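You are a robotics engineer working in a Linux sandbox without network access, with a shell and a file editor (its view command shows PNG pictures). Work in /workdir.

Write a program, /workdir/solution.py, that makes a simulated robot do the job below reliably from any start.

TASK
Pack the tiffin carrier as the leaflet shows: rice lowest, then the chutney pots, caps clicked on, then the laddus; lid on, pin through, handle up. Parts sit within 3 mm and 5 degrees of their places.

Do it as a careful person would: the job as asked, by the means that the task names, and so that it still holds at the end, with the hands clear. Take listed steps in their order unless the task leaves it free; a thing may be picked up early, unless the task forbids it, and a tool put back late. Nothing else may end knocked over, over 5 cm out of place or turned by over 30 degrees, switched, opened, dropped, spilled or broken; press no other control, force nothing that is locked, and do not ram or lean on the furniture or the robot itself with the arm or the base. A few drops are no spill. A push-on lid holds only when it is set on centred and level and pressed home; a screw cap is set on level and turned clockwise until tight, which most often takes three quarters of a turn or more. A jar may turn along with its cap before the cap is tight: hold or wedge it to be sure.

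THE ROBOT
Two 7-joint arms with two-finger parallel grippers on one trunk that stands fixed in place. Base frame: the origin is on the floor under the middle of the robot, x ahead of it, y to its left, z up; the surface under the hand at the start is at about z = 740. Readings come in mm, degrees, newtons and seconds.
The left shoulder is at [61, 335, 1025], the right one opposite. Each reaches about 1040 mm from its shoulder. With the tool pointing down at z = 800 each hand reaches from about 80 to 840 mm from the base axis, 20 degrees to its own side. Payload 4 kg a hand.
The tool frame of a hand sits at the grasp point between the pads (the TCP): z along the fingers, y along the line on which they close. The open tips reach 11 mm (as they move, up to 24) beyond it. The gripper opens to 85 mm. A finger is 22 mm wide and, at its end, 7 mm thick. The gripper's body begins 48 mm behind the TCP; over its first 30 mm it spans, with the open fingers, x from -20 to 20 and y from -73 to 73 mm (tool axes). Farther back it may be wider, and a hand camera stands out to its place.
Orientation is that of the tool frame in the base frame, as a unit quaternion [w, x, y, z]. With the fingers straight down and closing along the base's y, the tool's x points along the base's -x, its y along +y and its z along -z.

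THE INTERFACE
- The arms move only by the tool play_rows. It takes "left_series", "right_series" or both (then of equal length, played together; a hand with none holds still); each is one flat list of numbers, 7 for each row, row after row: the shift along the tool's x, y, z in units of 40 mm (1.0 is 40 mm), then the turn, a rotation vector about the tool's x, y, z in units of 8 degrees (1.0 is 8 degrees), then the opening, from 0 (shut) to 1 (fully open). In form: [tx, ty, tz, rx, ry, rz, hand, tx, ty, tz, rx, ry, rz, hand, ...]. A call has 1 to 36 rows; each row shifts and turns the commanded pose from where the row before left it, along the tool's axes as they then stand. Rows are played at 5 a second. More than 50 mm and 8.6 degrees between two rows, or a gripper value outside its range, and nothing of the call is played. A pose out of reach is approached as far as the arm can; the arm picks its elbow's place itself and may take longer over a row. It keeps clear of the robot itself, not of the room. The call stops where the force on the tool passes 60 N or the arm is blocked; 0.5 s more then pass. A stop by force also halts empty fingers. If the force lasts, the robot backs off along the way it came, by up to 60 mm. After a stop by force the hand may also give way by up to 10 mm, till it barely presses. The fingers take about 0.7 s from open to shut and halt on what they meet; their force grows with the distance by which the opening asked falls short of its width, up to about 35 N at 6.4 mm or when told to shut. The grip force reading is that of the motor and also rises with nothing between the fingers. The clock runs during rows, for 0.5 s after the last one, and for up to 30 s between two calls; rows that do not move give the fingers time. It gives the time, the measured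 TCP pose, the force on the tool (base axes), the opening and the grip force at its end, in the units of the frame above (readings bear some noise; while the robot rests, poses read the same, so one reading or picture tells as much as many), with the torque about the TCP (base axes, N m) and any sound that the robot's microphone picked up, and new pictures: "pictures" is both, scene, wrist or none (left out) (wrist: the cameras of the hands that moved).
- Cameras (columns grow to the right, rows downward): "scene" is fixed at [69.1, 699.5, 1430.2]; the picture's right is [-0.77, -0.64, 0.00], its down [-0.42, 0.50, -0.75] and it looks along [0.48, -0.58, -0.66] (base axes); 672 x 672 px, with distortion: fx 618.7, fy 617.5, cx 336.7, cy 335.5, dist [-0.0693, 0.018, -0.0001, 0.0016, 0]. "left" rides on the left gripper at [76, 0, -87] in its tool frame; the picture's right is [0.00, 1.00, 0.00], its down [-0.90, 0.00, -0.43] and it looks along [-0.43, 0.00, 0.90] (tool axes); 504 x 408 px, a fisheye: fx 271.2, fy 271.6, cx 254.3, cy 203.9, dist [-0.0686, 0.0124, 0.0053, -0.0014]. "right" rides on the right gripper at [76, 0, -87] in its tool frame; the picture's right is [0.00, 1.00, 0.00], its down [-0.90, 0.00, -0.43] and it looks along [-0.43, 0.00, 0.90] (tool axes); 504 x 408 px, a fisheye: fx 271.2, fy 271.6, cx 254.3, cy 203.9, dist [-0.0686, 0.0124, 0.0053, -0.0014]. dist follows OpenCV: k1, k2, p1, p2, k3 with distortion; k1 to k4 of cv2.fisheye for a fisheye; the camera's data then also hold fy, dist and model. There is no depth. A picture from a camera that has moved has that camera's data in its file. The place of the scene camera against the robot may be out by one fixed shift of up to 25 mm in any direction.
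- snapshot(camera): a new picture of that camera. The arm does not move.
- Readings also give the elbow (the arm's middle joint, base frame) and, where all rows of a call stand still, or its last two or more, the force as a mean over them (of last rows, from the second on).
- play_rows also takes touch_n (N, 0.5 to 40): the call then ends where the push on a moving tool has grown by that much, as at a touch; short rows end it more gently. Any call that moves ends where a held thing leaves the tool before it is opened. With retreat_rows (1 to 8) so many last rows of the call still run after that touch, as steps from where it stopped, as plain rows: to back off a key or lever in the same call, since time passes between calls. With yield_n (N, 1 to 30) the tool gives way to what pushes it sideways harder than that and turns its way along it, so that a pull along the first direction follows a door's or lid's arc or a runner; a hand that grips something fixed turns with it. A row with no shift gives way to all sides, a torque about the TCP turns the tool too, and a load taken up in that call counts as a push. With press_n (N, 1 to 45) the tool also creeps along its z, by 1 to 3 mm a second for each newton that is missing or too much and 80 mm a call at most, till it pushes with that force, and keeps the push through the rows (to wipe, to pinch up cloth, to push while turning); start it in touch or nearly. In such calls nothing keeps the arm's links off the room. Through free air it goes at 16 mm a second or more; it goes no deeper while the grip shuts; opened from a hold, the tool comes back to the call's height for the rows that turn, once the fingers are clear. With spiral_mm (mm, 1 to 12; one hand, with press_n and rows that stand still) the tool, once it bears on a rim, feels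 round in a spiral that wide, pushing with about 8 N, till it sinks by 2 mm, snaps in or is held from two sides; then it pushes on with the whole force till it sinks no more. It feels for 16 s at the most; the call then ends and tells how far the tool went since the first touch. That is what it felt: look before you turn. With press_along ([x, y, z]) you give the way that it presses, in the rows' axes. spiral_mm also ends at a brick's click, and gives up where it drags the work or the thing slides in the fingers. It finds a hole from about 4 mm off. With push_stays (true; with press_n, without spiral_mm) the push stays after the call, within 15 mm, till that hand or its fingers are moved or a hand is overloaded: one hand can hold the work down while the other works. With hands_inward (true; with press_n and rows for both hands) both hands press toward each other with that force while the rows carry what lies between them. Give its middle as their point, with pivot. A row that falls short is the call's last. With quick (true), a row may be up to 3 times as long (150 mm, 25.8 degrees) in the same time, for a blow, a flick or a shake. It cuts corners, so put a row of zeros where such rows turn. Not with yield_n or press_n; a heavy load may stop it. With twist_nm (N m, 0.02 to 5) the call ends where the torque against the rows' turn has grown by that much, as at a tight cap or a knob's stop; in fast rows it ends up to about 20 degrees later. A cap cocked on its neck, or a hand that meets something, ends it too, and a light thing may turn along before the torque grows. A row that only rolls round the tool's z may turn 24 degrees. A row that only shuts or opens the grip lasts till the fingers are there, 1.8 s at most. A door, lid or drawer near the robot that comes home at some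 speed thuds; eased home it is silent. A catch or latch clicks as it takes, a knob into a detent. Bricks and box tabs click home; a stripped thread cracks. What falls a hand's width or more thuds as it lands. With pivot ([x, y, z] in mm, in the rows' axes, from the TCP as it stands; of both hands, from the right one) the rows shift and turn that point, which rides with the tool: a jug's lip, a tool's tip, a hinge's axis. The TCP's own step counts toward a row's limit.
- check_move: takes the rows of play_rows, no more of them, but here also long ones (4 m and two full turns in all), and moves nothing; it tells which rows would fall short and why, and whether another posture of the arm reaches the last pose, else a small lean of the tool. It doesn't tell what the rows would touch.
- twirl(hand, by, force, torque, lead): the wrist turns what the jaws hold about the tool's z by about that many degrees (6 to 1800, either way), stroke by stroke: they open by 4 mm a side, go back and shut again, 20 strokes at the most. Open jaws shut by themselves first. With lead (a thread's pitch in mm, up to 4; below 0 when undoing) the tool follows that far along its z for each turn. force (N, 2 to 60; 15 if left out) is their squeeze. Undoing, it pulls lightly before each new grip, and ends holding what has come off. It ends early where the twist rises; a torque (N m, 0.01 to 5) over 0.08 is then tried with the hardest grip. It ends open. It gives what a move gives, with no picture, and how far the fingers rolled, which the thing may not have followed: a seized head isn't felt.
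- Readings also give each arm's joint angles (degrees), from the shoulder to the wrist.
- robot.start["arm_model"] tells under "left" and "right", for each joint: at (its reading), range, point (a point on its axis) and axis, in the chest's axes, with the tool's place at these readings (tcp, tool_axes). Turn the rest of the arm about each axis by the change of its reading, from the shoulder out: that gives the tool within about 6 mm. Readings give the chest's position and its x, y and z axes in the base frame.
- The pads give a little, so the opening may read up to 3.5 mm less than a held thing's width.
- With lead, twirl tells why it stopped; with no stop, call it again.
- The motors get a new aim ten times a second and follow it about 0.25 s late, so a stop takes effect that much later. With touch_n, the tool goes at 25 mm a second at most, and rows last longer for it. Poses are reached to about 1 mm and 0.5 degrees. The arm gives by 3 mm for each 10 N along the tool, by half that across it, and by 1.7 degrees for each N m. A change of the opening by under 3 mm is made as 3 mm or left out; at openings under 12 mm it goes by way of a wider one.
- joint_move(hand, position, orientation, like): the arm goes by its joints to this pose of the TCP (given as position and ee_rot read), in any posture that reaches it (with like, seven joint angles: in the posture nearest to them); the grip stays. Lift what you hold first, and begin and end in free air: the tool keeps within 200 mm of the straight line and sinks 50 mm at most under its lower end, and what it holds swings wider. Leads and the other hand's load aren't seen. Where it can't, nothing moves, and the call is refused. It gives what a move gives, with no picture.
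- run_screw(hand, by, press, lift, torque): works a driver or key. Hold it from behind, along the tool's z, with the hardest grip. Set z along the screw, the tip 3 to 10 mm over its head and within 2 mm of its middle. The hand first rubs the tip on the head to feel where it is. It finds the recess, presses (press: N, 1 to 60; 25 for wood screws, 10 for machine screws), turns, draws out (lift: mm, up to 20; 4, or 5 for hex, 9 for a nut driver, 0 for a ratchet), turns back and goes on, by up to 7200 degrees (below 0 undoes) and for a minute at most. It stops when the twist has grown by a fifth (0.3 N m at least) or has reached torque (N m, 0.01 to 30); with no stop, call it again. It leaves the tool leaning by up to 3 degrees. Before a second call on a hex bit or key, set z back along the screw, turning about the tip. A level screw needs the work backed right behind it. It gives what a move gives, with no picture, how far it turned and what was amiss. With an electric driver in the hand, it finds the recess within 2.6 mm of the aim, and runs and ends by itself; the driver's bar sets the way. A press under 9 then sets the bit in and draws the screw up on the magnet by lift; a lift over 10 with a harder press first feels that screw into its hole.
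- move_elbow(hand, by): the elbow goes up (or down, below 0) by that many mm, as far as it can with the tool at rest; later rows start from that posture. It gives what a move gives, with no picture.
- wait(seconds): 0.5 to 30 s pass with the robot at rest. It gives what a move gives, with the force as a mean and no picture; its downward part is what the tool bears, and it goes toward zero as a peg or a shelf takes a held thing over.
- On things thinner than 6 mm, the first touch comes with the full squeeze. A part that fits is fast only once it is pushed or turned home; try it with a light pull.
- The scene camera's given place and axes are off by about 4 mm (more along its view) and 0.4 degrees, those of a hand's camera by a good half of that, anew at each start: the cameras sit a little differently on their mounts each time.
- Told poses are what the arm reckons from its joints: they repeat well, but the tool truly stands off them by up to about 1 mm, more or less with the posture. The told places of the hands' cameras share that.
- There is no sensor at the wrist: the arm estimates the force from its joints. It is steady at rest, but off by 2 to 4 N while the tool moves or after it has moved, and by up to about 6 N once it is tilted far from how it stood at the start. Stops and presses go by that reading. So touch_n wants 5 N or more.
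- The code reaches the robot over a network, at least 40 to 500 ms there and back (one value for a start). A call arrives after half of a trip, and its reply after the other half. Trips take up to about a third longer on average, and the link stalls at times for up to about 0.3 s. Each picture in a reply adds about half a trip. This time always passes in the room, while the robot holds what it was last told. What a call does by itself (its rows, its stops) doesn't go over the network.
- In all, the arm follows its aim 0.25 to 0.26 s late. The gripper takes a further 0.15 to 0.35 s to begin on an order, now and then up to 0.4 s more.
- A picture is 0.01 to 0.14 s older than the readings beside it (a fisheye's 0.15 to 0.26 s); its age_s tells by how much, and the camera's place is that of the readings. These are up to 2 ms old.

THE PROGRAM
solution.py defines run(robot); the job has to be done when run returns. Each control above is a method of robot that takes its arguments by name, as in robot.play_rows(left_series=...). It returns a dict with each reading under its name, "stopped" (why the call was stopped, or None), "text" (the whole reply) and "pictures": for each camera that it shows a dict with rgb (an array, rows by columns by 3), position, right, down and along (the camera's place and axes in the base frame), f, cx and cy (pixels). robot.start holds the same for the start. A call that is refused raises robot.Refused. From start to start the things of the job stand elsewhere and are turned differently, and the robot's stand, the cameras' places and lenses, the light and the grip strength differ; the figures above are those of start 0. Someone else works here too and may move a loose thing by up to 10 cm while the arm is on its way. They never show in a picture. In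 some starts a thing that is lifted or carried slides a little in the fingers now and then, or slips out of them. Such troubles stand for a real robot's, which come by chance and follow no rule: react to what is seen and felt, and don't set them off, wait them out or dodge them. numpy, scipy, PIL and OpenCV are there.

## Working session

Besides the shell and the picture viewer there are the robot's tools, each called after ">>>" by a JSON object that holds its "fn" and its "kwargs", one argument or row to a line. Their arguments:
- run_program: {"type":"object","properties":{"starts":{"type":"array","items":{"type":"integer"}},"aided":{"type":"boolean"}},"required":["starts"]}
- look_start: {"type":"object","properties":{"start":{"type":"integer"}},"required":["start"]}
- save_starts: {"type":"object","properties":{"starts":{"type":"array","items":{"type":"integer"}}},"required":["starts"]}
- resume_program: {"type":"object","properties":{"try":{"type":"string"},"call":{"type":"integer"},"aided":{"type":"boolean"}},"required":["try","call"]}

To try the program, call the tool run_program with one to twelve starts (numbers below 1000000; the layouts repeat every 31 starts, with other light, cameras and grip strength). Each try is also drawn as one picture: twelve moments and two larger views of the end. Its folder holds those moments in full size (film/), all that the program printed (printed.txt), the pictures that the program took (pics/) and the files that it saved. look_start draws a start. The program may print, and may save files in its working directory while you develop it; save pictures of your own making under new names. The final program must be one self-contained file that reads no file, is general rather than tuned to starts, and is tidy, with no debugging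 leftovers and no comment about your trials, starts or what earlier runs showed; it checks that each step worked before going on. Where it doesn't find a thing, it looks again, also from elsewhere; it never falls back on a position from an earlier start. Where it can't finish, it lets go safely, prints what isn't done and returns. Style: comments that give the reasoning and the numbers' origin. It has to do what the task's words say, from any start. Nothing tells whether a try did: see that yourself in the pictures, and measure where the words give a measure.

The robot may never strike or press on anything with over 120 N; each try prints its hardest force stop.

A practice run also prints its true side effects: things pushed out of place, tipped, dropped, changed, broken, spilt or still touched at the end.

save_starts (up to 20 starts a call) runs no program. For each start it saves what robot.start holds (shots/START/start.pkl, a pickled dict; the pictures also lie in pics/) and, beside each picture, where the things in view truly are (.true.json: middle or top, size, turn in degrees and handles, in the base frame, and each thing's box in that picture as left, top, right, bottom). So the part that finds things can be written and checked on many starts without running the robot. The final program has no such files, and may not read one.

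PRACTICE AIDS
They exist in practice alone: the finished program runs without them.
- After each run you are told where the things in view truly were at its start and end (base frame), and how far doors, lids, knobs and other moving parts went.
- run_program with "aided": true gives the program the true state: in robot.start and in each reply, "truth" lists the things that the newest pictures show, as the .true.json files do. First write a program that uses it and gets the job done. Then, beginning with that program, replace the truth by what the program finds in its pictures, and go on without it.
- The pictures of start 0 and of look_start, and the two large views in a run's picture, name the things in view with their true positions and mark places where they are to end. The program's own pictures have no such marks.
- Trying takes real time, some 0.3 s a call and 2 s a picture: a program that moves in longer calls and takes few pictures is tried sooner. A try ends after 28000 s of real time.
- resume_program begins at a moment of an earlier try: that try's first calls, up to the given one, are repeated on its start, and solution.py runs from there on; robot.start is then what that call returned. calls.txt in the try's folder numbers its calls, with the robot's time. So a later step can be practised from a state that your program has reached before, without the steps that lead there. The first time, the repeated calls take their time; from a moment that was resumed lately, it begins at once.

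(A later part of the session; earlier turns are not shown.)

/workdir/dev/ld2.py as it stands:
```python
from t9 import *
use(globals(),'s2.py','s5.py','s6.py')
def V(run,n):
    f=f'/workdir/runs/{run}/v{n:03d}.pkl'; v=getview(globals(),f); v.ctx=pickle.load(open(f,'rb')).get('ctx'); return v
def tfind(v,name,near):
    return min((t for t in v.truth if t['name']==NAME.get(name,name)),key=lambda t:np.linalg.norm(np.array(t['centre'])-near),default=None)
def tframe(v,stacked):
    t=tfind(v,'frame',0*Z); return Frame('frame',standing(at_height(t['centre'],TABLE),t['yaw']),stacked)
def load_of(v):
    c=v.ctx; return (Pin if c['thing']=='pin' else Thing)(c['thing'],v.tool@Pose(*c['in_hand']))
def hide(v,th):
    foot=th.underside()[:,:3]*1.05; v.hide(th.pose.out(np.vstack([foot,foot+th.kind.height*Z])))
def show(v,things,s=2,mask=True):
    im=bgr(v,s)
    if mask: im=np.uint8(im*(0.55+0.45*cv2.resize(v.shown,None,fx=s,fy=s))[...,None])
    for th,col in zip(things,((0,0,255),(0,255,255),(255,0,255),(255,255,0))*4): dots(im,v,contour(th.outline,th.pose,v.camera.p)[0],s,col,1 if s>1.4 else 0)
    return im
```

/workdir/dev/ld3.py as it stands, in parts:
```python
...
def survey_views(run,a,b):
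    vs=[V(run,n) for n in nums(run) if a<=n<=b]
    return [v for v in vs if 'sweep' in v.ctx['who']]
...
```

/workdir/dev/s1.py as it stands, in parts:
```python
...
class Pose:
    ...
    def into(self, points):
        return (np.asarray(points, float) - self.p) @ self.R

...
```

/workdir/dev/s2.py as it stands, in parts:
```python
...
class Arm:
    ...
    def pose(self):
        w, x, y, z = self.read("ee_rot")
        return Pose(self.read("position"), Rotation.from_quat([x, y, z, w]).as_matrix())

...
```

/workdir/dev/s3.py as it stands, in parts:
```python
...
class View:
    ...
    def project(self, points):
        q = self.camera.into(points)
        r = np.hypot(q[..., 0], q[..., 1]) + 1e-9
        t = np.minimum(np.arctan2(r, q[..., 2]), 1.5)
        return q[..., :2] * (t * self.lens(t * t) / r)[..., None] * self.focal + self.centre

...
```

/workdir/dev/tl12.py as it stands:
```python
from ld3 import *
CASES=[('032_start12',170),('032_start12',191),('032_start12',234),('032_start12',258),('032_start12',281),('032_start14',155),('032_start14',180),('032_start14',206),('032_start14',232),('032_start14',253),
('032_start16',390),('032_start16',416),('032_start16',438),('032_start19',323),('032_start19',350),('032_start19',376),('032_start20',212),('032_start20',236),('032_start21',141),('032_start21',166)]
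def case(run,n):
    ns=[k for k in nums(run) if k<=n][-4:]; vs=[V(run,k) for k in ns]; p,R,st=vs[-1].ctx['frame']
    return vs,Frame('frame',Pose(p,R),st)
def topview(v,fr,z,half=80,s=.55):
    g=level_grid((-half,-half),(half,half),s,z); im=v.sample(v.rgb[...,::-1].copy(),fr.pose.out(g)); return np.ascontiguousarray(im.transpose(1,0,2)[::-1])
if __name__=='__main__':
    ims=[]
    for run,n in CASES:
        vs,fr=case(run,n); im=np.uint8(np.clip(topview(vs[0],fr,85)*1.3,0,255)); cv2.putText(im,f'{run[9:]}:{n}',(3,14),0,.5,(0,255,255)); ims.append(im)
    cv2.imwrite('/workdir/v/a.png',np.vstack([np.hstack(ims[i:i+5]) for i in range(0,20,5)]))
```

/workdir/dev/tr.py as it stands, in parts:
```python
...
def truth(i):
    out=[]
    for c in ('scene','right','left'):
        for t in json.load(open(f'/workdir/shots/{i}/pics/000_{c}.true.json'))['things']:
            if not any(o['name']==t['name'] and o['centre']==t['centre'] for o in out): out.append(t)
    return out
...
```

```bash
cd /workdir/runs; for s in 3 7; do tail -12 033_start$s/dev.txt | cut -c1-170; done; grep -n "TROUBLE\|^#[0-9]* take\|TEXT" 033_start0/dev.txt | cut -c1-230 | head -70
```

```text
#516   fit frame h280 s0.36 d[-0.9  0.7  0. ] e[-0.2  1.3  0.5]/-0.1d 
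#516   overview cam[  0.4  -2.7 381.3] yaw-89 lean20
#516   inspect 14 seen[0.5 0. ] TRUE pin off[1.1 0.9] foot-12.5 tilt108
#516   inspect 14 seen[0.5 0. ] TRUE pin off[1.1 0.9] foot-12.5 tilt108
#516 raise_handle  t=1172
#518   find_handle -10.0
#518   fit frame h345 s0.37 d[0.2 0.1 0. ] e[-0.1  1.4  0.5]/0.2d 
#518   overview cam[  0.4  -1.2 446.3] yaw-90 lean20
#527   find_handle 90.0
#527   fit frame h345 s0.28 d[-4.4  0.3  0. ] e[-3.5  1.7  0.5]/-0.6d 
#527   overview cam[  1.6   2.8 446.1] yaw-89 lean20
#529 put_down  t=1213
#767   fit frame h280 s0.33 d[ 0.1 -0.9  0. ] e[0.6 0.  0.5]/-0.1d 
#767   overview cam[ -2.1  -1.4 382.8] yaw-89 lean20
#767   inspect 14 seen[-0. -0.] TRUE pin off[0. 0.] foot-12.5 tilt108
#767   inspect 14 seen[-0.  0.] TRUE pin off[0. 0.] foot-12.5 tilt108
#767 raise_handle  t=2114
#769   find_handle -10.0
#769   fit frame h345 s0.32 d[-0.2  0.3  0. ] e[0.4 0.3 0.5]/0.5d 
#769   overview cam[  0.7  -0.9 448.5] yaw-90 lean20
#778   find_handle 89.0
#778   fit frame h345 s0.26 d[-3.3  5.2  0. ] e[0.1 4.5 0.5]/1.6d 
#778   overview cam[  5.8   1.8 448.1] yaw-91 lean20
#780 put_down  t=2160
3:#54 take rice tier right [484. 221.] lean0  t=165 real=130
7:#64 TEXT ['stopped in row 7 (right hand): the held thing left the tool; the commanded pose is now the measured one']
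8:#64 TROUBLE ['take', '_t', 'take', 'rise'] h170 the right arm was stopped in row 7 (right hand): the held thing left the tool
11:#97 take rice tier right [473.1 222.2] lean0  t=268 real=213
32:#133 take tier right [650.1 235.2] lean15  t=352 real=284
47:#154 take green pot right [ 432.9 -400.4] lean15  t=394 real=322
62:#178 take red pot right [ 594.  -145.4] lean15  t=439 real=367
79:#200 take white pot right [ 601.1 -241.6] lean15  t=484 real=409
98:#225 take cap left [ 424.7 -267.3] lean6  t=544 real=464
108:#245 TEXT ['heard: snap']
120:#258 take cap right [693.8 -83.9] lean15  t=622 real=551
124:#267 TEXT ['stopped in row 6 (right hand): the held thing left the tool; the commanded pose is now the measured one']
125:#267 TROUBLE ['take', '_t', 'take', 'rise'] h110 the right arm was stopped in row 6 (right hand): the held thing left the tool
128:#306 take cap right [702.  -82.1] lean15  t=748 real=649
132:#315 TEXT ['heard: thud', 'stopped in row 9 (right hand): the held thing left the tool; the commanded pose is now the measured one']
133:#315 TROUBLE ['take', '_t', 'take', 'rise'] h198 the right arm was stopped in row 9 (right hand): the held thing left the tool
136:#356 take cap right [699.9 -84.5] lean0  t=874 real=750
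142:#371 TEXT ['heard: thud', 'stopped in row 6 (right hand): the held thing left the tool; the commanded pose is now the measured one']
143:#371 TROUBLE ['leave', 'lower', 'feel', 'move'] h187 the right arm was stopped in row 6 (right hand): the held thing left the tool
146:#413 take cap right [ 546.  -456.7] lean0  t=1025 real=868
155:#442 TROUBLE ['stand_up_fallen', 'h', 'leave', 'turn_upright'] h33 the fingers missed the cap
158:#484 take cap right [ 561.6 -437.2] lean0  t=1224 real=1006
164:#497 TEXT ['heard: thud', 'stopped in row 4 (right hand): the held thing left the tool; the commanded pose is now the measured one']
165:#497 TROUBLE ['leave', 'lower', 'feel', 'move'] h266 the right arm was stopped in row 4 (right hand): the held thing left the tool
168:#541 take cap right [ 546.5 -457.2] lean0  t=1370 real=1104
172:#551 TEXT ['heard: thud', 'stopped in row 14 (right hand): the held thing left the tool; the commanded pose is now the measured one']
173:#551 TROUBLE ['take', '_t', 'take', 'rise'] h280 the right arm was stopped in row 14 (right hand): the held thing left the tool
176:#592 take cap right [ 571.2 -451.3] lean0  t=1496 real=1192
185:#623 TROUBLE ['stand_up_fallen', 'h', 'leave', 'turn_upright'] h33 the fingers missed the cap
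188:#665 take cap right [ 568.3 -435.7] lean0  t=1700 real=1342
197:#695 TROUBLE ['stand_up_fallen', 'h', 'leave', 'turn_upright'] h34 the fingers missed the cap
200:#739 take cap right [ 559.6 -432.6] lean0  t=1903 real=1491
209:#768 TROUBLE ['stand_up_fallen', 'h', 'leave', 'turn_upright'] h33 the fingers missed the cap
212:#810 take cap right [ 562.8 -438.3] lean0  t=2101 real=1635
221:#841 TEXT ['stopped in row 5 (right hand): the held thing left the tool; the commanded pose is now the measured one']
222:#841 TROUBLE ['h', 'leave', 'turn_upright', 'move'] h51 the right arm was stopped in row 5 (right hand): the held thing left the tool
```

View /workdir/runs/033_start3/film.png

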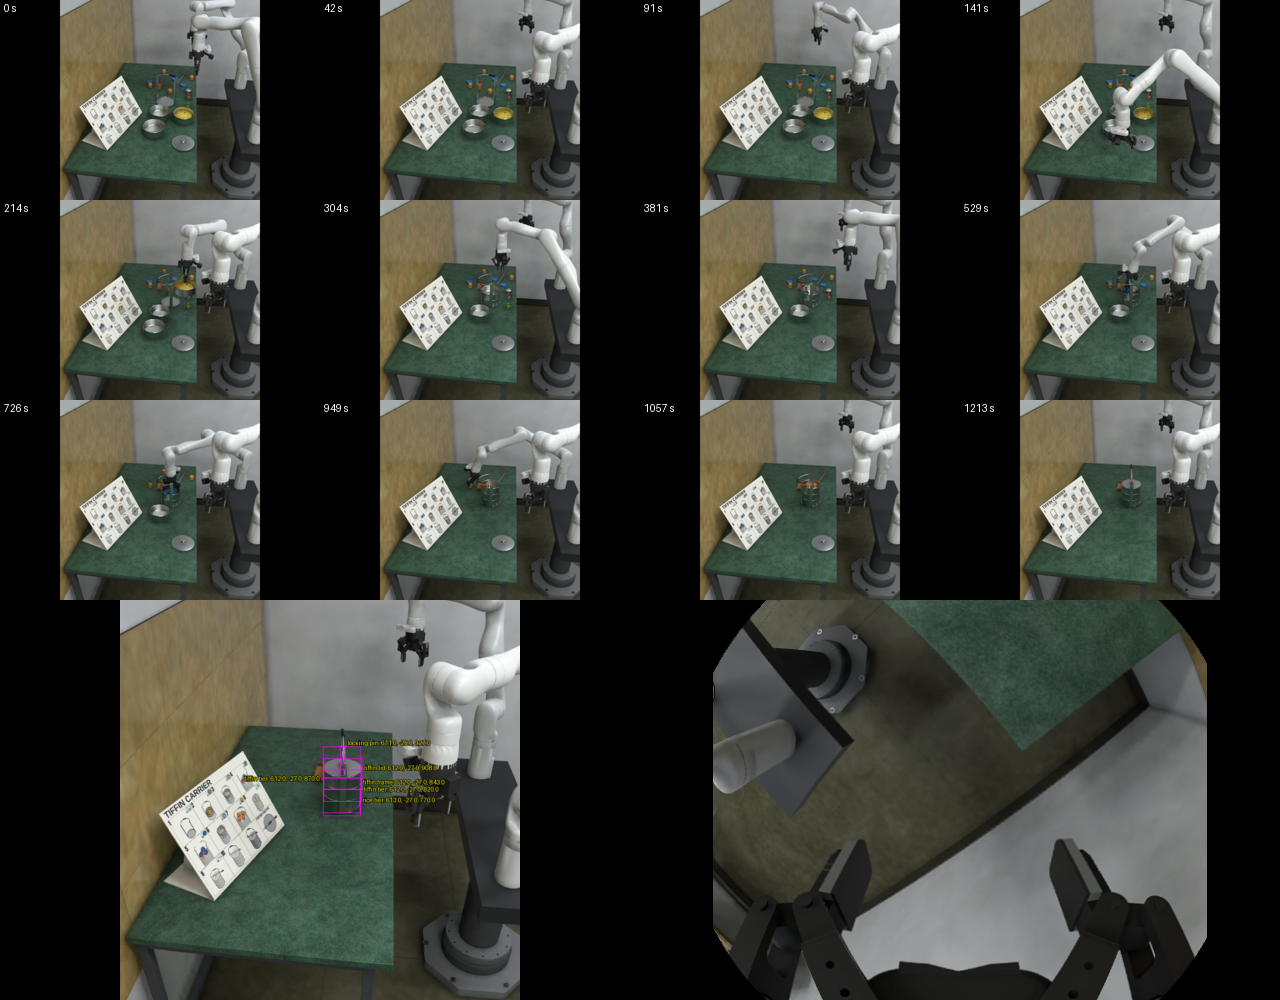

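```bash
cd /workdir/runs; sed -n '98,222p' 033_start0/dev.txt | grep -v "survey\|put_down\|TEXT" | cut -c1-150
```

```text
#225 take cap left [ 424.7 -267.3] lean6  t=544 real=464
#227   fit cap h281 s0.72 d[0.6 2.5 0. ] e[-0.6  1.3  0.5] 
#229   fit cap h85 s0.62 d[ 0.  -0.5  0. ] e[-0.6  0.8  0.5] 
#233   close w52.8 f34.0 off[0.7 0.  0.7]
#234 pack cap t=564
#237   look load e[-0.3  0.2  0.6] w52.8 slid0.0
#237   fit frame h279 s0.37 d[0.  0.4 0. ] e[-0.2  0.4  0.5]/-0.4d 
#237   fit green pot h279 s0.65 d[-0.4  0.6  0. ] e[-0.1  0.9  0. ] 
#240   look load e[-0.3  0.6  0.4] w52.8 slid0.0
#243   set_down [ 0.8 -0.4  2. ] 
#251   set_down [-0.3  0.1  0.7] 
#256   fit frame h280 s0.40 d[0.  0.3 0. ] e[-0.2  0.7  0.5]/-0.4d 
#256   overview cam[  1.1  -2.9 386.5] yaw-90 lean20
#256   fit cap h280 s0.61 d[0.2 0.6 0. ] e[ 0.3  1.2 -0.5] 
#256   inspect 5 seen[-0.8  0.1] TRUE cap off[-0.2  0.3] foot0.0 tilt0
#256   fit cap h280 s0.61 d[0.6 0.4 0. ] e[ 0.2  1.3 -0.5] 
#256   inspect 5 seen[-0.9  0.1] TRUE cap off[-0.2  0.3] foot0.0 tilt0
#256   fit red pot h280 s0.51 d[0.4 1.2 0. ] e[-1.4  1.8  0. ] 
#256   inspect 3 seen[-0.8  2.7] TRUE red pot off[-0.4  3.1] foot0.0 tilt0
#256   fit white pot h280 s0.45 d[ 1.2 -0.8  0. ] e[ 0.5 -0.   0. ] 
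#256   inspect 4 seen[-0.6  2.5] TRUE white pot off[-0.7  1.4] foot0.0 tilt0
#258 take cap right [693.8 -83.9] lean15  t=622 real=551
#260   fit cap h280 s0.70 d[1.1 1.4 0. ] e[ 0.9 -0.5  0.5] 
#262   fit cap h85 s0.68 d[-0.9  0.4  0. ] e[-0.  -0.1  0.5] 
#266   close w53.2 f34.2 off[ 0.   0.  -0.4]
#267 TROUBLE ['take', '_t', 'take', 'rise'] h110 the right arm was stopped in row 6 (right hand): the held thing left the tool
#306 take cap right [702.  -82.1] lean15  t=748 real=649
#308   fit cap h281 s0.70 d[0.1 0.  0. ] e[ 0.1 -0.1  0.5] 
#310   fit cap h84 s0.68 d[-1.  0.  0.] e[-0.9 -0.1  0.5] 
#314   close w52.8 f34.2 off[-0.7  0.   0.2]
#315 TROUBLE ['take', '_t', 'take', 'rise'] h198 the right arm was stopped in row 9 (right hand): the held thing left the tool
#356 take cap right [699.9 -84.5] lean0  t=874 real=750
#358   fit cap h280 s0.67 d[ 1.3 -0.4  0. ] e[ 1.2 -0.9  0.5] tilt180 
#360   fit cap h85 s0.70 d[-0.8  0.7  0. ] e[ 0.4 -0.2  0.5] tilt180 
#364   close w52.8 f34.6 off[-0.3  0.   0.7]
#365 leave cap t=891
#369   look load e[-0.3 -0.   0.7] tilt179 w52.8 slid0.0
#371 TROUBLE ['leave', 'lower', 'feel', 'move'] h187 the right arm was stopped in row 6 (right hand): the held thing left the tool
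#413 take cap right [ 546.  -456.7] lean0  t=1025 real=868
#415   fit cap h280 s0.68 d[ 0.8 -1.2  0. ] e[ 0.7 -1.9  0.5] tilt180 
#417   fit cap h84 s0.68 d[-1.5  0.8  0. ] e[-0.7 -1.1  0.5] tilt180 
#421   close w53.2 f34.1 off[-0.2  0.  -0.4]
#422 leave cap t=1041
#424   look load e[0.2 0.2 0.1] tilt180 w53.2 slid0.0
#428   look load e[0.4 1.2 0.4] tilt179 w53.2 slid0.0
#430   set_down [0.3 0.1 0.4] 
#438   set_down [ 0.2 -0.3 -0.7] 
#442 TROUBLE ['stand_up_fallen', 'h', 'leave', 'turn_upright'] h33 the fingers missed the cap
#484 take cap right [ 561.6 -437.2] lean0  t=1224 real=1006
#487   fit cap h280 s0.68 d[ 1.1 -1.3  0. ] e[ 0.7 -1.6  0.5] tilt180 
#489   fit cap h85 s0.70 d[-0.9  0.8  0. ] e[-0.2 -0.8  0.5] tilt180 
#493   close w52.8 f34.6 off[ 0.3  0.  -0.2]
#494 leave cap t=1242
#496   look load e[0.5 0.8 0.1] tilt180 w52.8 slid0.0
#497 TROUBLE ['leave', 'lower', 'feel', 'move'] h266 the right arm was stopped in row 4 (right hand): the held thing left the tool
#541 take cap right [ 546.5 -457.2] lean0  t=1370 real=1104
#544   fit cap h280 s0.68 d[ 0.8 -0.8  0. ] e[ 0.3 -1.   0.5] tilt180 
#546   fit cap h85 s0.71 d[-0.6  0.5  0. ] e[-0.2 -0.5  0.5] tilt180 
#550   close w52.0 f34.2 off[-0.4  0.   0.4]
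#551 TROUBLE ['take', '_t', 'take', 'rise'] h280 the right arm was stopped in row 14 (right hand): the held thing left the tool
#592 take cap right [ 571.2 -451.3] lean0  t=1496 real=1192
#595   fit cap h280 s0.68 d[ 0.7 -1.   0. ] e[ 0.9 -1.3  0.5] tilt180 
#597   fit cap h85 s0.70 d[-0.6  0.7  0. ] e[ 0.3 -0.7  0.5] tilt180 
#601   close w52.8 f33.7 off[-0.2  0.  -0.2]
#602 leave cap t=1515
#605   look load e[ 0.8  0.7 -0.3] tilt179 w52.4 slid0.0
#609   look load e[0.2 0.6 0.2] tilt179 w52.4 slid0.0
#611   set_down [-0.7  0.8  0.8] 
#619   set_down [ 0.2 -0.  -1.2] 
#623 TROUBLE ['stand_up_fallen', 'h', 'leave', 'turn_upright'] h33 the fingers missed the cap
#665 take cap right [ 568.3 -435.7] lean0  t=1700 real=1342
#668   fit cap h280 s0.68 d[ 1.3 -1.   0. ] e[ 1.7 -1.7  0.5] tilt180 
#670   fit cap h85 s0.71 d[-1.5  0.9  0. ] e[ 0.2 -0.8  0.5] tilt180 
#674   close w52.4 f34.0 off[ 1.1  0.  -0.5]
#675 leave cap t=1718
#677   look load e[-0.2  0.2  0.2] tilt180 w52.4 slid0.0
#681   look load e[-0.7  0.4  0. ] tilt180 w52.4 slid0.0
#683   set_down [ 0.7 -0.8  0.5] 
#691   set_down [-0.2  0.2 -0.4] 
#695 TROUBLE ['stand_up_fallen', 'h', 'leave', 'turn_upright'] h34 the fingers missed the cap
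#739 take cap right [ 559.6 -432.6] lean0  t=1903 real=1491
#741   fit cap h280 s0.68 d[ 0.7 -1.   0. ] e[ 0.3 -1.5  0.5] tilt180 
#743   fit cap h85 s0.68 d[-1.   0.3  0. ] e[-0.7 -1.2  0.5] tilt180 
#747   close w53.2 f34.0 off[ 0.2  0.  -0.4]
#748 leave cap t=1919
#750   look load e[-0.1 -0.   0.1] tilt180 w53.2 slid0.0
#754   look load e[0.2 0.6 0.1] tilt180 w53.2 slid0.0
#756   set_down [0.1 0.6 0.7] 
#764   set_down [-0.2 -0.  -1.2] 
#768 TROUBLE ['stand_up_fallen', 'h', 'leave', 'turn_upright'] h33 the fingers missed the cap
#810 take cap right [ 562.8 -438.3] lean0  t=2101 real=1635
#813   fit cap h280 s0.69 d[ 1.5 -1.3  0. ] e[ 1.2 -1.6  0.5] tilt180 
#815   fit cap h85 s0.70 d[-1.5  0.5  0. ] e[-0.3 -1.1  0.5] tilt180 
#819   close w52.4 f34.7 off[-0.   0.   0.4]
#820 leave cap t=2120
#822   look load e[0.3 0.7 0.7] tilt180 w52.4 slid0.0
#826   look load e[0.8 0.5 0.2] tilt179 w52.4 slid0.0
#828   set_down [-0.7  0.6  0.3] 
#836   set_down [-0.3 -0.7  0. ] EARLY
#841 TROUBLE ['h', 'leave', 'turn_upright', 'move'] h51 the right arm was stopped in row 5 (right hand): the held thing left the tool
```

```bash
cd /workdir/runs; grep -n "TROUBLE\|^#[0-9]* take\|  close" 033_start2/dev.txt | cut -c1-170 | sed -n '10,90p'
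```

```text
61:#143   close w44.8 f18.4 off[-0.2  0.  -0.8]
75:#156 take white pot right [ 763.4 -339.5] lean15  t=408 real=343
78:#164   close w45.2 f18.3 off[-0.8  0.  -0.4]
104:#189 take cap right [ 444.5 -431.7] lean15  t=488 real=412
107:#198   close w52.8 f27.6 off[-0.1  0.  -0. ]
136:#231 take cap right [ 608.1 -267.7] lean15  t=579 real=512
139:#239   close w52.8 f28.4 off[-0.4  0.  -0.9]
158:#261 take cap right [844.9 -44.4] lean25  t=643 real=588
161:#269   close w52.8 f28.4 off[-0.2  0.   0.2]
166:#280 take cap right [ 567. -331.] lean15  t=690 real=630
169:#288   close w52.8 f28.3 off[ 0.  0. -0.]
175:#294 TROUBLE ['run', 'step', 'h', 'pack'] h130 the cap has slid in the fingers
182:#346 take cap right [ 504.3 -603.9] lean15  t=874 real=785
185:#354   close w52.8 f28.3 off[0.  0.  0.5]
191:#360 TROUBLE ['run', 'step', 'h', 'pack'] h130 the cap has slid in the fingers
198:#413 take cap right [ 503.7 -603.3] lean10  t=1061 real=924
201:#421   close w53.2 f28.0 off[-0.3  0.   0.3]
223:#458 TROUBLE ['run', 'run', 'step', 'h'] h280 the cap does not come to rest at its height
230:#508 take cap right [ 505.2 -604.2] lean10  t=1312 real=1125
233:#516   close w52.1 f28.5 off[0.7 0.  0.3]
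277:#577 take tier left [641.5 325.6] lean0  t=1476 real=1286
280:#585   close w3.6 f25.5 off[0.  0.  0.6]
292:#600 take laddu right [ 491.1 -507.5] lean20  t=1533 real=1334
295:#608   close w40.5 f6.0 off[-1.   0.   0.1]
325:#651 take laddu right [ 548.2 -442.2] lean20  t=1646 real=1419
328:#660   close w40.1 f7.7 off[0.8 0.  0.8]
330:#661 TROUBLE ['take', '_t', 'take', 'rise'] h193 the right arm was stopped in row 9 (right hand): the held thing left the tool
336:#719 TROUBLE ['_run_code', '<module>', 'run', 'run'] h280 not found: laddu
341:#779 take laddu right [ 509.6 -242. ] lean11  t=2028 real=1653
344:#790   close w39.5 f7.7 off[ 0.3  0.  -0.1]
358:#802 TROUBLE ['run', 'run', 'run', 'step'] h279 the laddu can't be brought to its place
364:#859 TROUBLE ['_run_code', '<module>', 'run', 'run'] h280 not found: laddu
369:#919 TROUBLE ['run', 'run', 'run', 'step'] h281 the laddu can't be brought to its place
374:#985 take laddu right [ 721.4 -108.1] lean11  t=2657 real=2048
377:#995   close w39.5 f5.3 off[ 0.3  0.  -0.8]
379:#996 TROUBLE ['take', '_t', 'take', 'rise'] h211 the right arm was stopped in row 9 (right hand): the held thing left the tool
385:#1062 take laddu right [ 715.8 -104.8] lean25 slant t=2899 real=2192
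388:#1073   close w38.8 f7.0 off[0.3 0.  0.1]
393:#1083 take laddu right [ 567. -289.] lean11  t=2950 real=2227
396:#1093   close w38.8 f8.3 off[-0.5  0.   1. ]
398:#1094 TROUBLE ['take', '_t', 'take', 'rise'] h268 the right arm was stopped in row 12 (right hand): the held thing left the tool
403:#1163 TROUBLE ['run', 'run', 'run', 'step'] h85 no upright laddu is to be seen
408:#1234 TROUBLE ['run', 'run', 'run', 'step'] h110 no upright laddu is to be seen
414:#1297 take laddu right [ 525.1 -322.4] lean15  t=3615 real=2635
417:#1305   close w40.5 f6.0 off[-0.6  0.  -0.5]
427:#1390 take laddu right [ 546.4 -269.5] lean11  t=3893 real=2820
430:#1398   close w40.5 f8.0 off[0.1 0.  0.2]
432:#1399 TROUBLE ['take', '_t', 'take', 'rise'] h157 the right arm was stopped in row 7 (right hand): the held thing left the tool
437:#1473 take laddu right [ 535.2 -278.1] lean11  t=4150 real=2971
440:#1481   close w40.5 f7.7 off[-0.4  0.   0.4]
456:#1493 TROUBLE ['run', 'run', 'run', 'step'] h280 no upright laddu is to be seen
462:#1550 TROUBLE ['_run_code', '<module>', 'run', 'run'] h278 not found: laddu
467:#1611 TROUBLE ['run', 'run', 'run', 'step'] h84 no upright laddu is to be seen
472:#1675 TROUBLE ['run', 'run', 'run', 'step'] h110 no upright laddu is to be seen
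478:#1731 TROUBLE ['run', 'run', 'run', 'step'] h82 no upright laddu is to be seen
483:#1791 TROUBLE ['run', 'run', 'run', 'step'] h85 no upright laddu is to be seen
488:#1855 TROUBLE ['run', 'run', 'run', 'step'] h110 no upright laddu is to be seen
494:#1912 TROUBLE ['run', 'run', 'run', 'step'] h84 no upright laddu is to be seen
499:#1973 TROUBLE ['run', 'run', 'run', 'step'] h85 no upright laddu is to be seen
504:#2037 TROUBLE ['run', 'run', 'run', 'step'] h110 no upright laddu is to be seen
```

```bash
cd /workdir/runs; for s in 1 2 5 7; do echo == $s; grep -B5 "has slid\|come to rest" 033_start$s/dev.txt | cut -c1-140; done; sed -n '198,223p' 033_start2/dev.txt | cut -c1-130
```

```text
== 1
#330 pack cap t=850
#333   look load e[-0.1 -0.1  0.6] w52.8 slid0.0
#333   fit frame h279 s0.33 d[-0.6  0.4  0. ] e[-1.1  0.3  0.5]/-0.4d 
#333   fit white pot h279 s0.46 d[ 1.  -0.4  0. ] e[-0.2  0.2  0. ] 
#336   look load e[-0.4  0.5 10.8] w52.8 slid10.2
#336 TROUBLE ['run', 'step', 'h', 'pack'] h129 the cap has slid in the fingers
--
#590   fit lid h101 s0.45 d[ 0.5 -0.6  0. ] e[-0.5 -0.9  0. ] 
#594   close w27.6 f33.1 off[-0.2  0.  -0.6]
#595 pack lid t=1442
#597   look load e[-0.8 -0.5  0.2] tilt1 w26.0 slid9.2
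#597   fit frame h280 s0.36 d[-0.4 -1.4  0. ] e[-0.9 -1.1  0.5]/-0.2d 
#597 TROUBLE ['step', 'h', 'pack', 'sight_frame'] h280 the lid has slid in the fingers
== 2
#289 pack cap t=706
#291   look load e[ 0.1 -1.   0.6] w52.8 slid0.0
#291   fit frame h280 s0.35 d[1.7 1.6 0. ] e[0.2 0.4 0.5]/-0.4d 
#291   fit white pot h280 s0.38 d[ 0.  -1.4  0. ] e[ 0.5 -0.6  0. ] 
#294   look load e[-0.6 -0.7 12.9] w52.8 slid12.1
#294 TROUBLE ['run', 'step', 'h', 'pack'] h130 the cap has slid in the fingers
--
#355 pack cap t=896
#357   look load e[-0.7 -0.4  0.3] w52.8 slid0.0
#357   fit frame h278 s0.35 d[-0.6  0.1  0. ] e[-0.9 -0.2  0.5]/-0.1d 
#357   fit white pot h278 s0.40 d[ 0.2 -1.4  0. ] e[-0.2 -1.3  0. ] 
#360   look load e[-0.3 -1.2 10.8] w52.8 slid11.0
#360 TROUBLE ['run', 'step', 'h', 'pack'] h130 the cap has slid in the fingers
--
#451   look load e[-0.3 -0.3 -1.9] w52.8 slid1.0
#451   fit frame h281 s0.37 d[ 0.1 -0.2  0. ] e[-0.8 -0.   0.5]/-0.7d 
#451   fit white pot h281 s0.40 d[ 0.2 -1.   0. ] e[-1.2 -0.9  0. ] 
#454   look load e[-0.7 -1.   5.4] tilt1 w52.4 slid6.8
#457   set_down [0.3 0.1 7.5] EARLY
#458 TROUBLE ['run', 'run', 'step', 'h'] h280 the cap does not come to rest at its height
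== 5
#303 pack cap t=734
#305   look load e[-0.1 -0.   0.2] w52.4 slid0.0
#305   fit frame h280 s0.40 d[-0.1  0.3  0. ] e[0.4 0.  0.5]/0.1d 
#305   fit white pot h280 s0.48 d[-0.6 -0.6  0. ] e[ 0.4 -0.4  0. ] 
#308   look load e[0.4 0.6 9.4] w52.4 slid9.1
#308 TROUBLE ['run', 'step', 'h', 'pack'] h130 the cap has slid in the fingers
--
#426   set_down [-0.2 -0.4  4.4] EARLY
#429   look load e[-0.4 -0.2  3. ] tilt1 w4.0 slid3.2
#429   fit frame h280 s0.29 d[-0.3 -0.   0. ] e[-1.1  0.8  0.5]/0.1d 
#432   look load e[-0.4 -0.8  2.7] tilt1 w4.0 slid3.2
#435   set_down [-0.   0.1  4.5] EARLY
#436 TROUBLE ['run', 'run', 'step', 'h'] h280 the tier does not come to rest at its height
== 7
#300   set_down [0.4 0.  8.8] EARLY
#303   look load e[ 0.1 -0.2 -0.5] w53.2 slid0.7
#303   fit frame h280 s0.33 d[-0.1 -0.4  0. ] e[0.2 0.6 0.5]/0.4d 
#303   fit white pot h280 s0.41 d[ 0.4 -0.2  0. ] e[0.6 0.1 0. ] 
#306   look load e[-0.1 -0.2  9.5] w53.2 slid8.6
#306 TROUBLE ['run', 'step', 'h', 'pack'] h131 the cap has slid in the fingers
#413 take cap right [ 503.7 -603.3] lean10  t=1061 real=924
#415   fit cap h280 s0.66 d[ 0.4 -0.   0. ] e[-0.9  0.6  0.5] 
#417   fit cap h84 s0.71 d[-0.4  0.   0. ] e[-1.2  0.6  0.5] 
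#421   close w53.2 f28.0 off[-0.3  0.   0.3]
#422 pack cap t=1083
#424   look load e[-0.7 -0.2 -1. ] tilt1 w52.8 slid0.0
#424   fit frame h282 s0.36 d[-0.3  0.3  0. ] e[-0.4  0.3  0.5]/-0.7d 
#424   fit white pot h282 s0.42 d[ 0.4 -1.8  0. ] e[ 0.2 -1.2  0. ] 
#427   look load e[-0.4 -1.3  4. ] tilt1 w52.8 slid5.1
#430   set_down [0.5 0.9 6.1] EARLY
#433   look load e[-0.8 -0.4 -2.2] tilt1 w52.8 slid1.0
#433   fit frame h279 s0.36 d[-0.2 -0.5  0. ] e[-0.6 -0.3  0.5]/-0.7d 
#433   fit white pot h279 s0.40 d[-0.2  0.6  0. ] e[-0.8 -1.1  0. ] 
#436   look load e[-1.1 -0.6  3.4] tilt1 w52.8 slid4.4
#439   set_down [0.3 0.5 5.1] EARLY
#442   look load e[-0.  -0.5 -2.5] w52.8 slid1.4
#442   fit frame h280 s0.36 d[-0.3  0.4  0. ] e[-0.9  0.2  0.5]/-0.7d 
#442   fit white pot h280 s0.42 d[0.8 1.  0. ] e[-0.9 -0.6  0. ] 
#445   look load e[-0.7 -0.6  5.5] tilt1 w52.8 slid6.3
#448   set_down [0.6 0.4 7. ] EARLY
#451   look load e[-0.3 -0.3 -1.9] w52.8 slid1.0
#451   fit frame h281 s0.37 d[ 0.1 -0.2  0. ] e[-0.8 -0.   0.5]/-0.7d 
#451   fit white pot h281 s0.40 d[ 0.2 -1.   0. ] e[-1.2 -0.9  0. ] 
#454   look load e[-0.7 -1.   5.4] tilt1 w52.4 slid6.8
#457   set_down [0.3 0.1 7.5] EARLY
#458 TROUBLE ['run', 'run', 'step', 'h'] h280 the cap does not come to rest at its height
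```

```bash
cd /workdir/runs; sed -n '325,470p' 033_start2/dev.txt | grep -v "put_down\|TEXT\|fit frame\|overview\|inspect\|look load" | cut -c1-130 | head -90; cat ../dev/ld3.py
```

```text
#651 take laddu right [ 548.2 -442.2] lean20  t=1646 real=1419
#654   fit laddu h280 s0.67 d[ 0.8 -1.2  0. ] e[-1.  -1.3  0. ] 
#656   fit laddu h94 s0.63 d[0.  0.5 0. ] e[-1.  -0.9  0. ] 
#660   close w40.1 f7.7 off[0.8 0.  0.8]
#661 TROUBLE ['take', '_t', 'take', 'rise'] h193 the right arm was stopped in row 9 (right hand): the held thing left the tool
#662 survey  t=1666
#713   fit laddu h84 s0.02 d[0. 0. 0.] e[216.  52.   0.] FAIL
#717   fit laddu h281 s0.00 d[0. 0. 0.] e[273. 220.   0.] FAIL
#719   fit laddu h280 s0.00 d[0. 0. 0.] e[270. 181.   0.] FAIL
#719 TROUBLE ['_run_code', '<module>', 'run', 'run'] h280 not found: laddu
#719 survey  t=1850
#776   fit laddu h86 s0.02 d[0. 0. 0.] e[ 273. -386.    0.] FAIL
#779   fit laddu h281 s0.01 d[0. 0. 0.] e[27. 61.  0.] FAIL
#779 take laddu right [ 509.6 -242. ] lean11  t=2028 real=1653
#782   fit laddu h280 s0.68 d[-1.3  0.4  0. ] e[-2.7  0.4  0. ] 
#784   fit laddu h94 s0.64 d[ 1.1 -0.2  0. ] e[-1.6  0.2  0. ] 
#790   close w39.5 f7.7 off[ 0.3  0.  -0.1]
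#791 pack laddu t=2053
#798   set_down [0.3 0.5 0.2] 
#802   fit laddu h279 s0.60 d[-0.6 -0.4  0. ] e[-1.3 -2.   0. ] 
#802   fit laddu h279 s0.59 d[-0.4  0.2  0. ] e[-1.4 -0.4  0. ] 
#802   fit laddu h279 s0.60 d[-0.4 -0.6  0. ] e[-1.4 -2.1  0. ] 
#802 TROUBLE ['run', 'run', 'run', 'step'] h279 the laddu can't be brought to its place
#802 survey  t=2075
#853   fit laddu h81 s0.03 d[0. 0. 0.] e[249.  34.   0.] FAIL
#857   fit laddu h280 s0.00 d[0. 0. 0.] e[264. 199.   0.] FAIL
#859   fit laddu h280 s0.00 d[0. 0. 0.] e[261. 154.   0.] FAIL
#859 TROUBLE ['_run_code', '<module>', 'run', 'run'] h280 not found: laddu
#859 survey  t=2257
#916   fit laddu h86 s0.02 d[0. 0. 0.] e[ 273. -389.    0.] FAIL
#919   fit laddu h281 s0.00 d[0. 0. 0.] e[27. 61.  0.] FAIL
#919 TROUBLE ['run', 'run', 'run', 'step'] h281 the laddu can't be brought to its place
#919 survey  t=2438
#960   fit laddu h86 s0.04 d[0. 0. 0.] e[270.  34.   0.] FAIL
#963   fit laddu h84 s0.02 d[0. 0. 0.] e[ 264. -524.    0.] FAIL
#985 take laddu right [ 721.4 -108.1] lean11  t=2657 real=2048
#987   fit laddu h278 s0.66 d[ 0.8 -0.8  0. ] e[-0.7 -1.9  0. ] 
#989   fit laddu h95 s0.59 d[ 0.1 -0.2  0. ] e[-0.6 -2.1  0. ] 
#995   close w39.5 f5.3 off[ 0.3  0.  -0.8]
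#996 TROUBLE ['take', '_t', 'take', 'rise'] h211 the right arm was stopped in row 9 (right hand): the held thing left the tool
#997 survey  t=2679
#1054   fit laddu h83 s0.03 d[0. 0. 0.] e[255.  31.   0.] FAIL
#1056   fit laddu h84 s0.03 d[0. 0. 0.] e[210.  58.   0.] FAIL
#1060   fit laddu h279 s0.00 d[0. 0. 0.] e[273. 184.   0.] FAIL
#1062 take laddu right [ 715.8 -104.8] lean25 slant t=2899 real=2192
#1064   fit laddu h280 s0.66 d[-0.1 -0.4  0. ] e[-1.4 -1.2  0. ] 
#1066   fit laddu h93 s0.40 d[ 0.7 -3.4  0. ] e[-0.7 -4.6  0. ] 
#1073   close w38.8 f7.0 off[0.3 0.  0.1]
#1074 leave laddu t=2922
#1081   set_down [ 0.3 -1.2  0.8] 
#1083 take laddu right [ 567. -289.] lean11  t=2950 real=2227
#1085   fit laddu h281 s0.66 d[-0.3 -4.8  0. ] e[-0.3 -0.8  0. ] 
#1087   fit laddu h94 s0.57 d[ 0.  -0.7  0. ] e[-0.3 -1.4  0. ] 
#1093   close w38.8 f8.3 off[-0.5  0.   1. ]
#1094 TROUBLE ['take', '_t', 'take', 'rise'] h268 the right arm was stopped in row 12 (right hand): the held thing left the tool
#1095 survey  t=2972
#1159   fit laddu h84 s0.02 d[0. 0. 0.] e[ 464. -178.    0.] tilt71 FAIL
#1163   fit laddu h85 s0.00 d[0. 0. 0.] e[ 116.    1. -109.] FAIL
#1163 TROUBLE ['run', 'run', 'run', 'step'] h85 no upright laddu is to be seen
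#1163 survey  t=3182
#1211   fit laddu h87 s0.02 d[0. 0. 0.] e[ 368.   -5. -109.] FAIL
#1214   fit laddu h84 s0.02 d[0. 0. 0.] e[ 455. -310.    0.] tilt71 FAIL
#1234 TROUBLE ['run', 'run', 'run', 'step'] h110 no upright laddu is to be seen
#1234 survey  t=3409
#1291   fit laddu h279 s0.00 d[0. 0. 0.] e[ 370.  127. -109.] FAIL
#1295   fit laddu h82 s0.03 d[0. 0. 0.] e[ 323.    4. -109.] FAIL
#1297   fit laddu h83 s0.01 d[0. 0. 0.] e[ 287.   28. -109.] FAIL
#1297 take laddu right [ 525.1 -322.4] lean15  t=3615 real=2635
#1299   fit laddu h282 s0.49 d[ 1.5 -1.4  0. ] e[ 0.6 -2.8  0. ] tilt71 
#1301   fit laddu h91 s0.45 d[-1.   0.6  0. ] e[-0.4 -2.2  0. ] tilt71 
#1305   close w40.5 f6.0 off[-0.6  0.  -0.5]
#1306 leave laddu t=3634
#1313   set_down [ 0.2 -0.3  0.4] 
#1319   set_down [-0.1 -0.2  0.2] EARLY
#1321 survey  t=3682
#1386   fit laddu h84 s0.02 d[0. 0. 0.] e[ 449. -221.    0.] FAIL
#1390   fit laddu h84 s0.00 d[0. 0. 0.] e[ 116.    1. -109.] FAIL
#1390 take laddu right [ 546.4 -269.5] lean11  t=3893 real=2820
#1392   fit laddu h281 s0.68 d[-0.8  0.3  0. ] e[-1.4 -0.2  0. ] 
#1394   fit laddu h94 s0.65 d[0.4 0.5 0. ] e[-1.1  0.3  0. ] 
#1398   close w40.5 f8.0 off[0.1 0.  0.2]
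#1399 TROUBLE ['take', '_t', 'take', 'rise'] h157 the right arm was stopped in row 7 (right hand): the held thing left the tool
#1400 survey  t=3911
#1448   fit laddu h87 s0.03 d[0. 0. 0.] e[ 365.   -5. -109.] FAIL
#1451   fit laddu h84 s0.02 d[0. 0. 0.] e[ 448. -357.    0.] FAIL
#1473 take laddu right [ 535.2 -278.1] lean11  t=4150 real=2971
#1475   fit laddu h279 s0.68 d[-0.5  1.3  0. ] e[-1.4  0.2  0. ] 
#1477   fit laddu h95 s0.64 d[ 0.5 -0.7  0. ] e[-0.9 -0.5  0. ] 
#1481   close w40.5 f7.7 off[-0.4  0.   0.4]
#1482 pack laddu t=4168
from ld2 import *
import glob,os
class Bot:
    start={'chest position':[0,0,1024.5],'arm_model':{h:{'point':[[61,335*k,-128],[60,330*k,0]]} for h,k in(('left',1),('right',-1))}}
def nums(run): return sorted(int(os.path.basename(f)[1:-4]) for f in glob.glob(f'/workdir/runs/{run}/v*.pkl'))
def survey_views(run,a,b):
    vs=[V(run,n) for n in nums(run) if a<=n<=b]
    return [v for v in vs if 'sweep' in v.ctx['who']]
def rig():
    r=Rig(Bot)
    for a in r.arms: a.mount=np.array([76,0,-87.])
    return r
```

```bash
cd /workdir/dev; cat ld2.py; cat > t30.py <<'E'
from ld3 import *
run='033_start2'
vs=survey_views(run,662,712)
seen={}
for v in vs:
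    for t in v.truth or []:
        if t['name']=='laddu': seen[tuple(t['centre'])]=t.get('tilt')
print(seen)
p=np.array([522,-385,760.])
ims=[]
for v in vs:
    u=v.project(p)
    if 40<u[0]<460 and 40<u[1]<330:
        u=np.int32(u); ims.append(cv2.resize(v.rgb[u[1]-35:u[1]+35,u[0]-35:u[0]+35,::-1],None,fx=3,fy=3,interpolation=cv2.INTER_CUBIC))
cv2.imwrite('/workdir/v/a.png',np.hstack(ims[:6]))
E
python t30.py
```

```text
from t9 import *
use(globals(),'s2.py','s5.py','s6.py')
def V(run,n):
    f=f'/workdir/runs/{run}/v{n:03d}.pkl'; v=getview(globals(),f); v.ctx=pickle.load(open(f,'rb')).get('ctx'); return v
def tfind(v,name,near):
    return min((t for t in v.truth if t['name']==NAME.get(name,name)),key=lambda t:np.linalg.norm(np.array(t['centre'])-near),default=None)
def tframe(v,stacked):
    t=tfind(v,'frame',0*Z); return Frame('frame',standing(at_height(t['centre'],TABLE),t['yaw']),stacked)
def load_of(v):
    c=v.ctx; return (Pin if c['thing']=='pin' else Thing)(c['thing'],v.tool@Pose(*c['in_hand']))
def hide(v,th):
    foot=th.underside()[:,:3]*1.05; v.hide(th.pose.out(np.vstack([foot,foot+th.kind.height*Z])))
def show(v,things,s=2,mask=True):
    im=bgr(v,s)
    if mask: im=np.uint8(im*(0.55+0.45*cv2.resize(v.shown,None,fx=s,fy=s))[...,None])
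    for th,col in zip(things,((0,0,255),(0,255,255),(255,0,255),(255,255,0))*4): dots(im,v,contour(th.outline,th.pose,v.camera.p)[0],s,col,1 if s>1.4 else 0)
    return im
{(511.0, -242.0, 759.0): 0, (723.0, -107.0, 759.0): 0, (522.0, -385.0, 758.0): 135, (631.0, -68.0, 868.0): 0}
```

View /workdir/v/a.png

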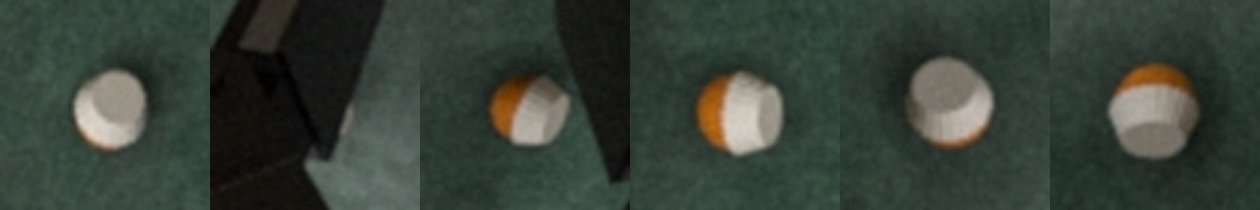

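```bash
cd /workdir/dev; python tl12.py; cat > t31.py <<'E'
from tl12 import *
for run,n in CASES:
    vs,fr=case(run,n)
    T={}
    for v in vs:
        for t in v.truth or []:
            if t['name'] in('laddu','chutney pot','blue pot cap'):
                q=fr.pose.into(t['centre'])
                if np.hypot(*q[:2])<90: T[t['name'][:3],tuple(np.round(q))]=t.get('tilt')
    print(run[9:],n,fr.stacked,[(k[0],*map(int,k[1]),v) for k,v in T.items()])
print(vs[0].truth[0])
E
python t31.py
```

```text
12 170 2 [('chu', -15, 40, 74, 0)]
12 191 2 [('chu', -14, 39, 74, 0), ('chu', 26, -31, 82, 88)]
12 234 2 [('chu', -14, 39, 74, 0), ('chu', 25, -32, 81, 88), ('chu', 25, 17, 81, 88)]
12 258 2 [('chu', -14, 39, 74, 0), ('chu', 25, -31, 82, 88), ('chu', 33, 14, 82, 87), ('blu', -2, 39, 98, 13)]
12 281 2 [('chu', -14, 40, 74, 0), ('chu', 24, -31, 81, 88), ('chu', 31, 14, 81, 88), ('blu', 32, 15, 101, 4), ('blu', -14, 36, 91, 10)]
14 155 2 [('chu', 10, -17, 74, 0)]
14 180 2 [('chu', 12, -15, 74, 0), ('chu', -35, -18, 84, 48)]
14 206 2 [('chu', 14, -16, 74, 0), ('chu', -33, -19, 84, 47), ('chu', 38, -18, 104, 6)]
14 232 2 [('chu', 13, -16, 74, 0), ('chu', -34, -18, 84, 47), ('chu', 38, -18, 104, 6), ('blu', 0, 37, 64, 0)]
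14 253 2 [('chu', 13, -16, 74, 0), ('chu', -35, -18, 84, 47), ('chu', 37, -18, 104, 4), ('blu', 45, 19, 86, 91), ('blu', 0, 37, 64, 0)]
16 390 2 [('chu', -1, 36, 74, 0), ('chu', -34, -19, 74, 0), ('chu', 30, -17, 74, 0), ('blu', 7, 24, 89, 24)]
16 416 2 [('chu', -2, 36, 74, 0), ('chu', -34, -19, 74, 0), ('chu', 30, -18, 74, 0), ('blu', 7, 24, 89, 24), ('blu', -34, -19, 88, 0)]
16 438 2 [('chu', -2, 36, 74, 0), ('chu', -35, -18, 74, 0), ('chu', 30, -18, 74, 0), ('blu', 3, -33, 85, 101), ('blu', 7, 24, 89, 23), ('blu', -35, -19, 88, 0)]
19 323 2 [('chu', 2, 37, 74, 0), ('chu', -32, -17, 74, 0), ('chu', 33, -18, 74, 0), ('blu', 10, 25, 90, 23)]
19 350 2 [('chu', 1, 37, 74, 0), ('chu', -32, -18, 74, 0), ('chu', 32, -18, 74, 0), ('blu', 9, 24, 90, 23), ('blu', -31, -18, 88, 0)]
19 376 2 [('chu', 2, 37, 74, 0), ('chu', -31, -18, 74, 0), ('chu', 34, -17, 74, 0), ('blu', 34, -17, 88, 0), ('blu', 23, 13, 85, 92), ('blu', -30, -18, 88, 0)]
20 212 2 [('lad', 8, 45, 78, 0)]
20 236 2 [('lad', 9, 46, 78, 0), ('lad', 27, -26, 78, 0)]
21 141 1 []
21 166 2 []
{'name': 'tiffin frame', 'centre': [627.0, -41.0, 843.0], 'size': [149.0, 142.0, 207.0], 'yaw': -87.0, 'tilt': 0, 'foot_top_z': [740.0, 947.0]}
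```

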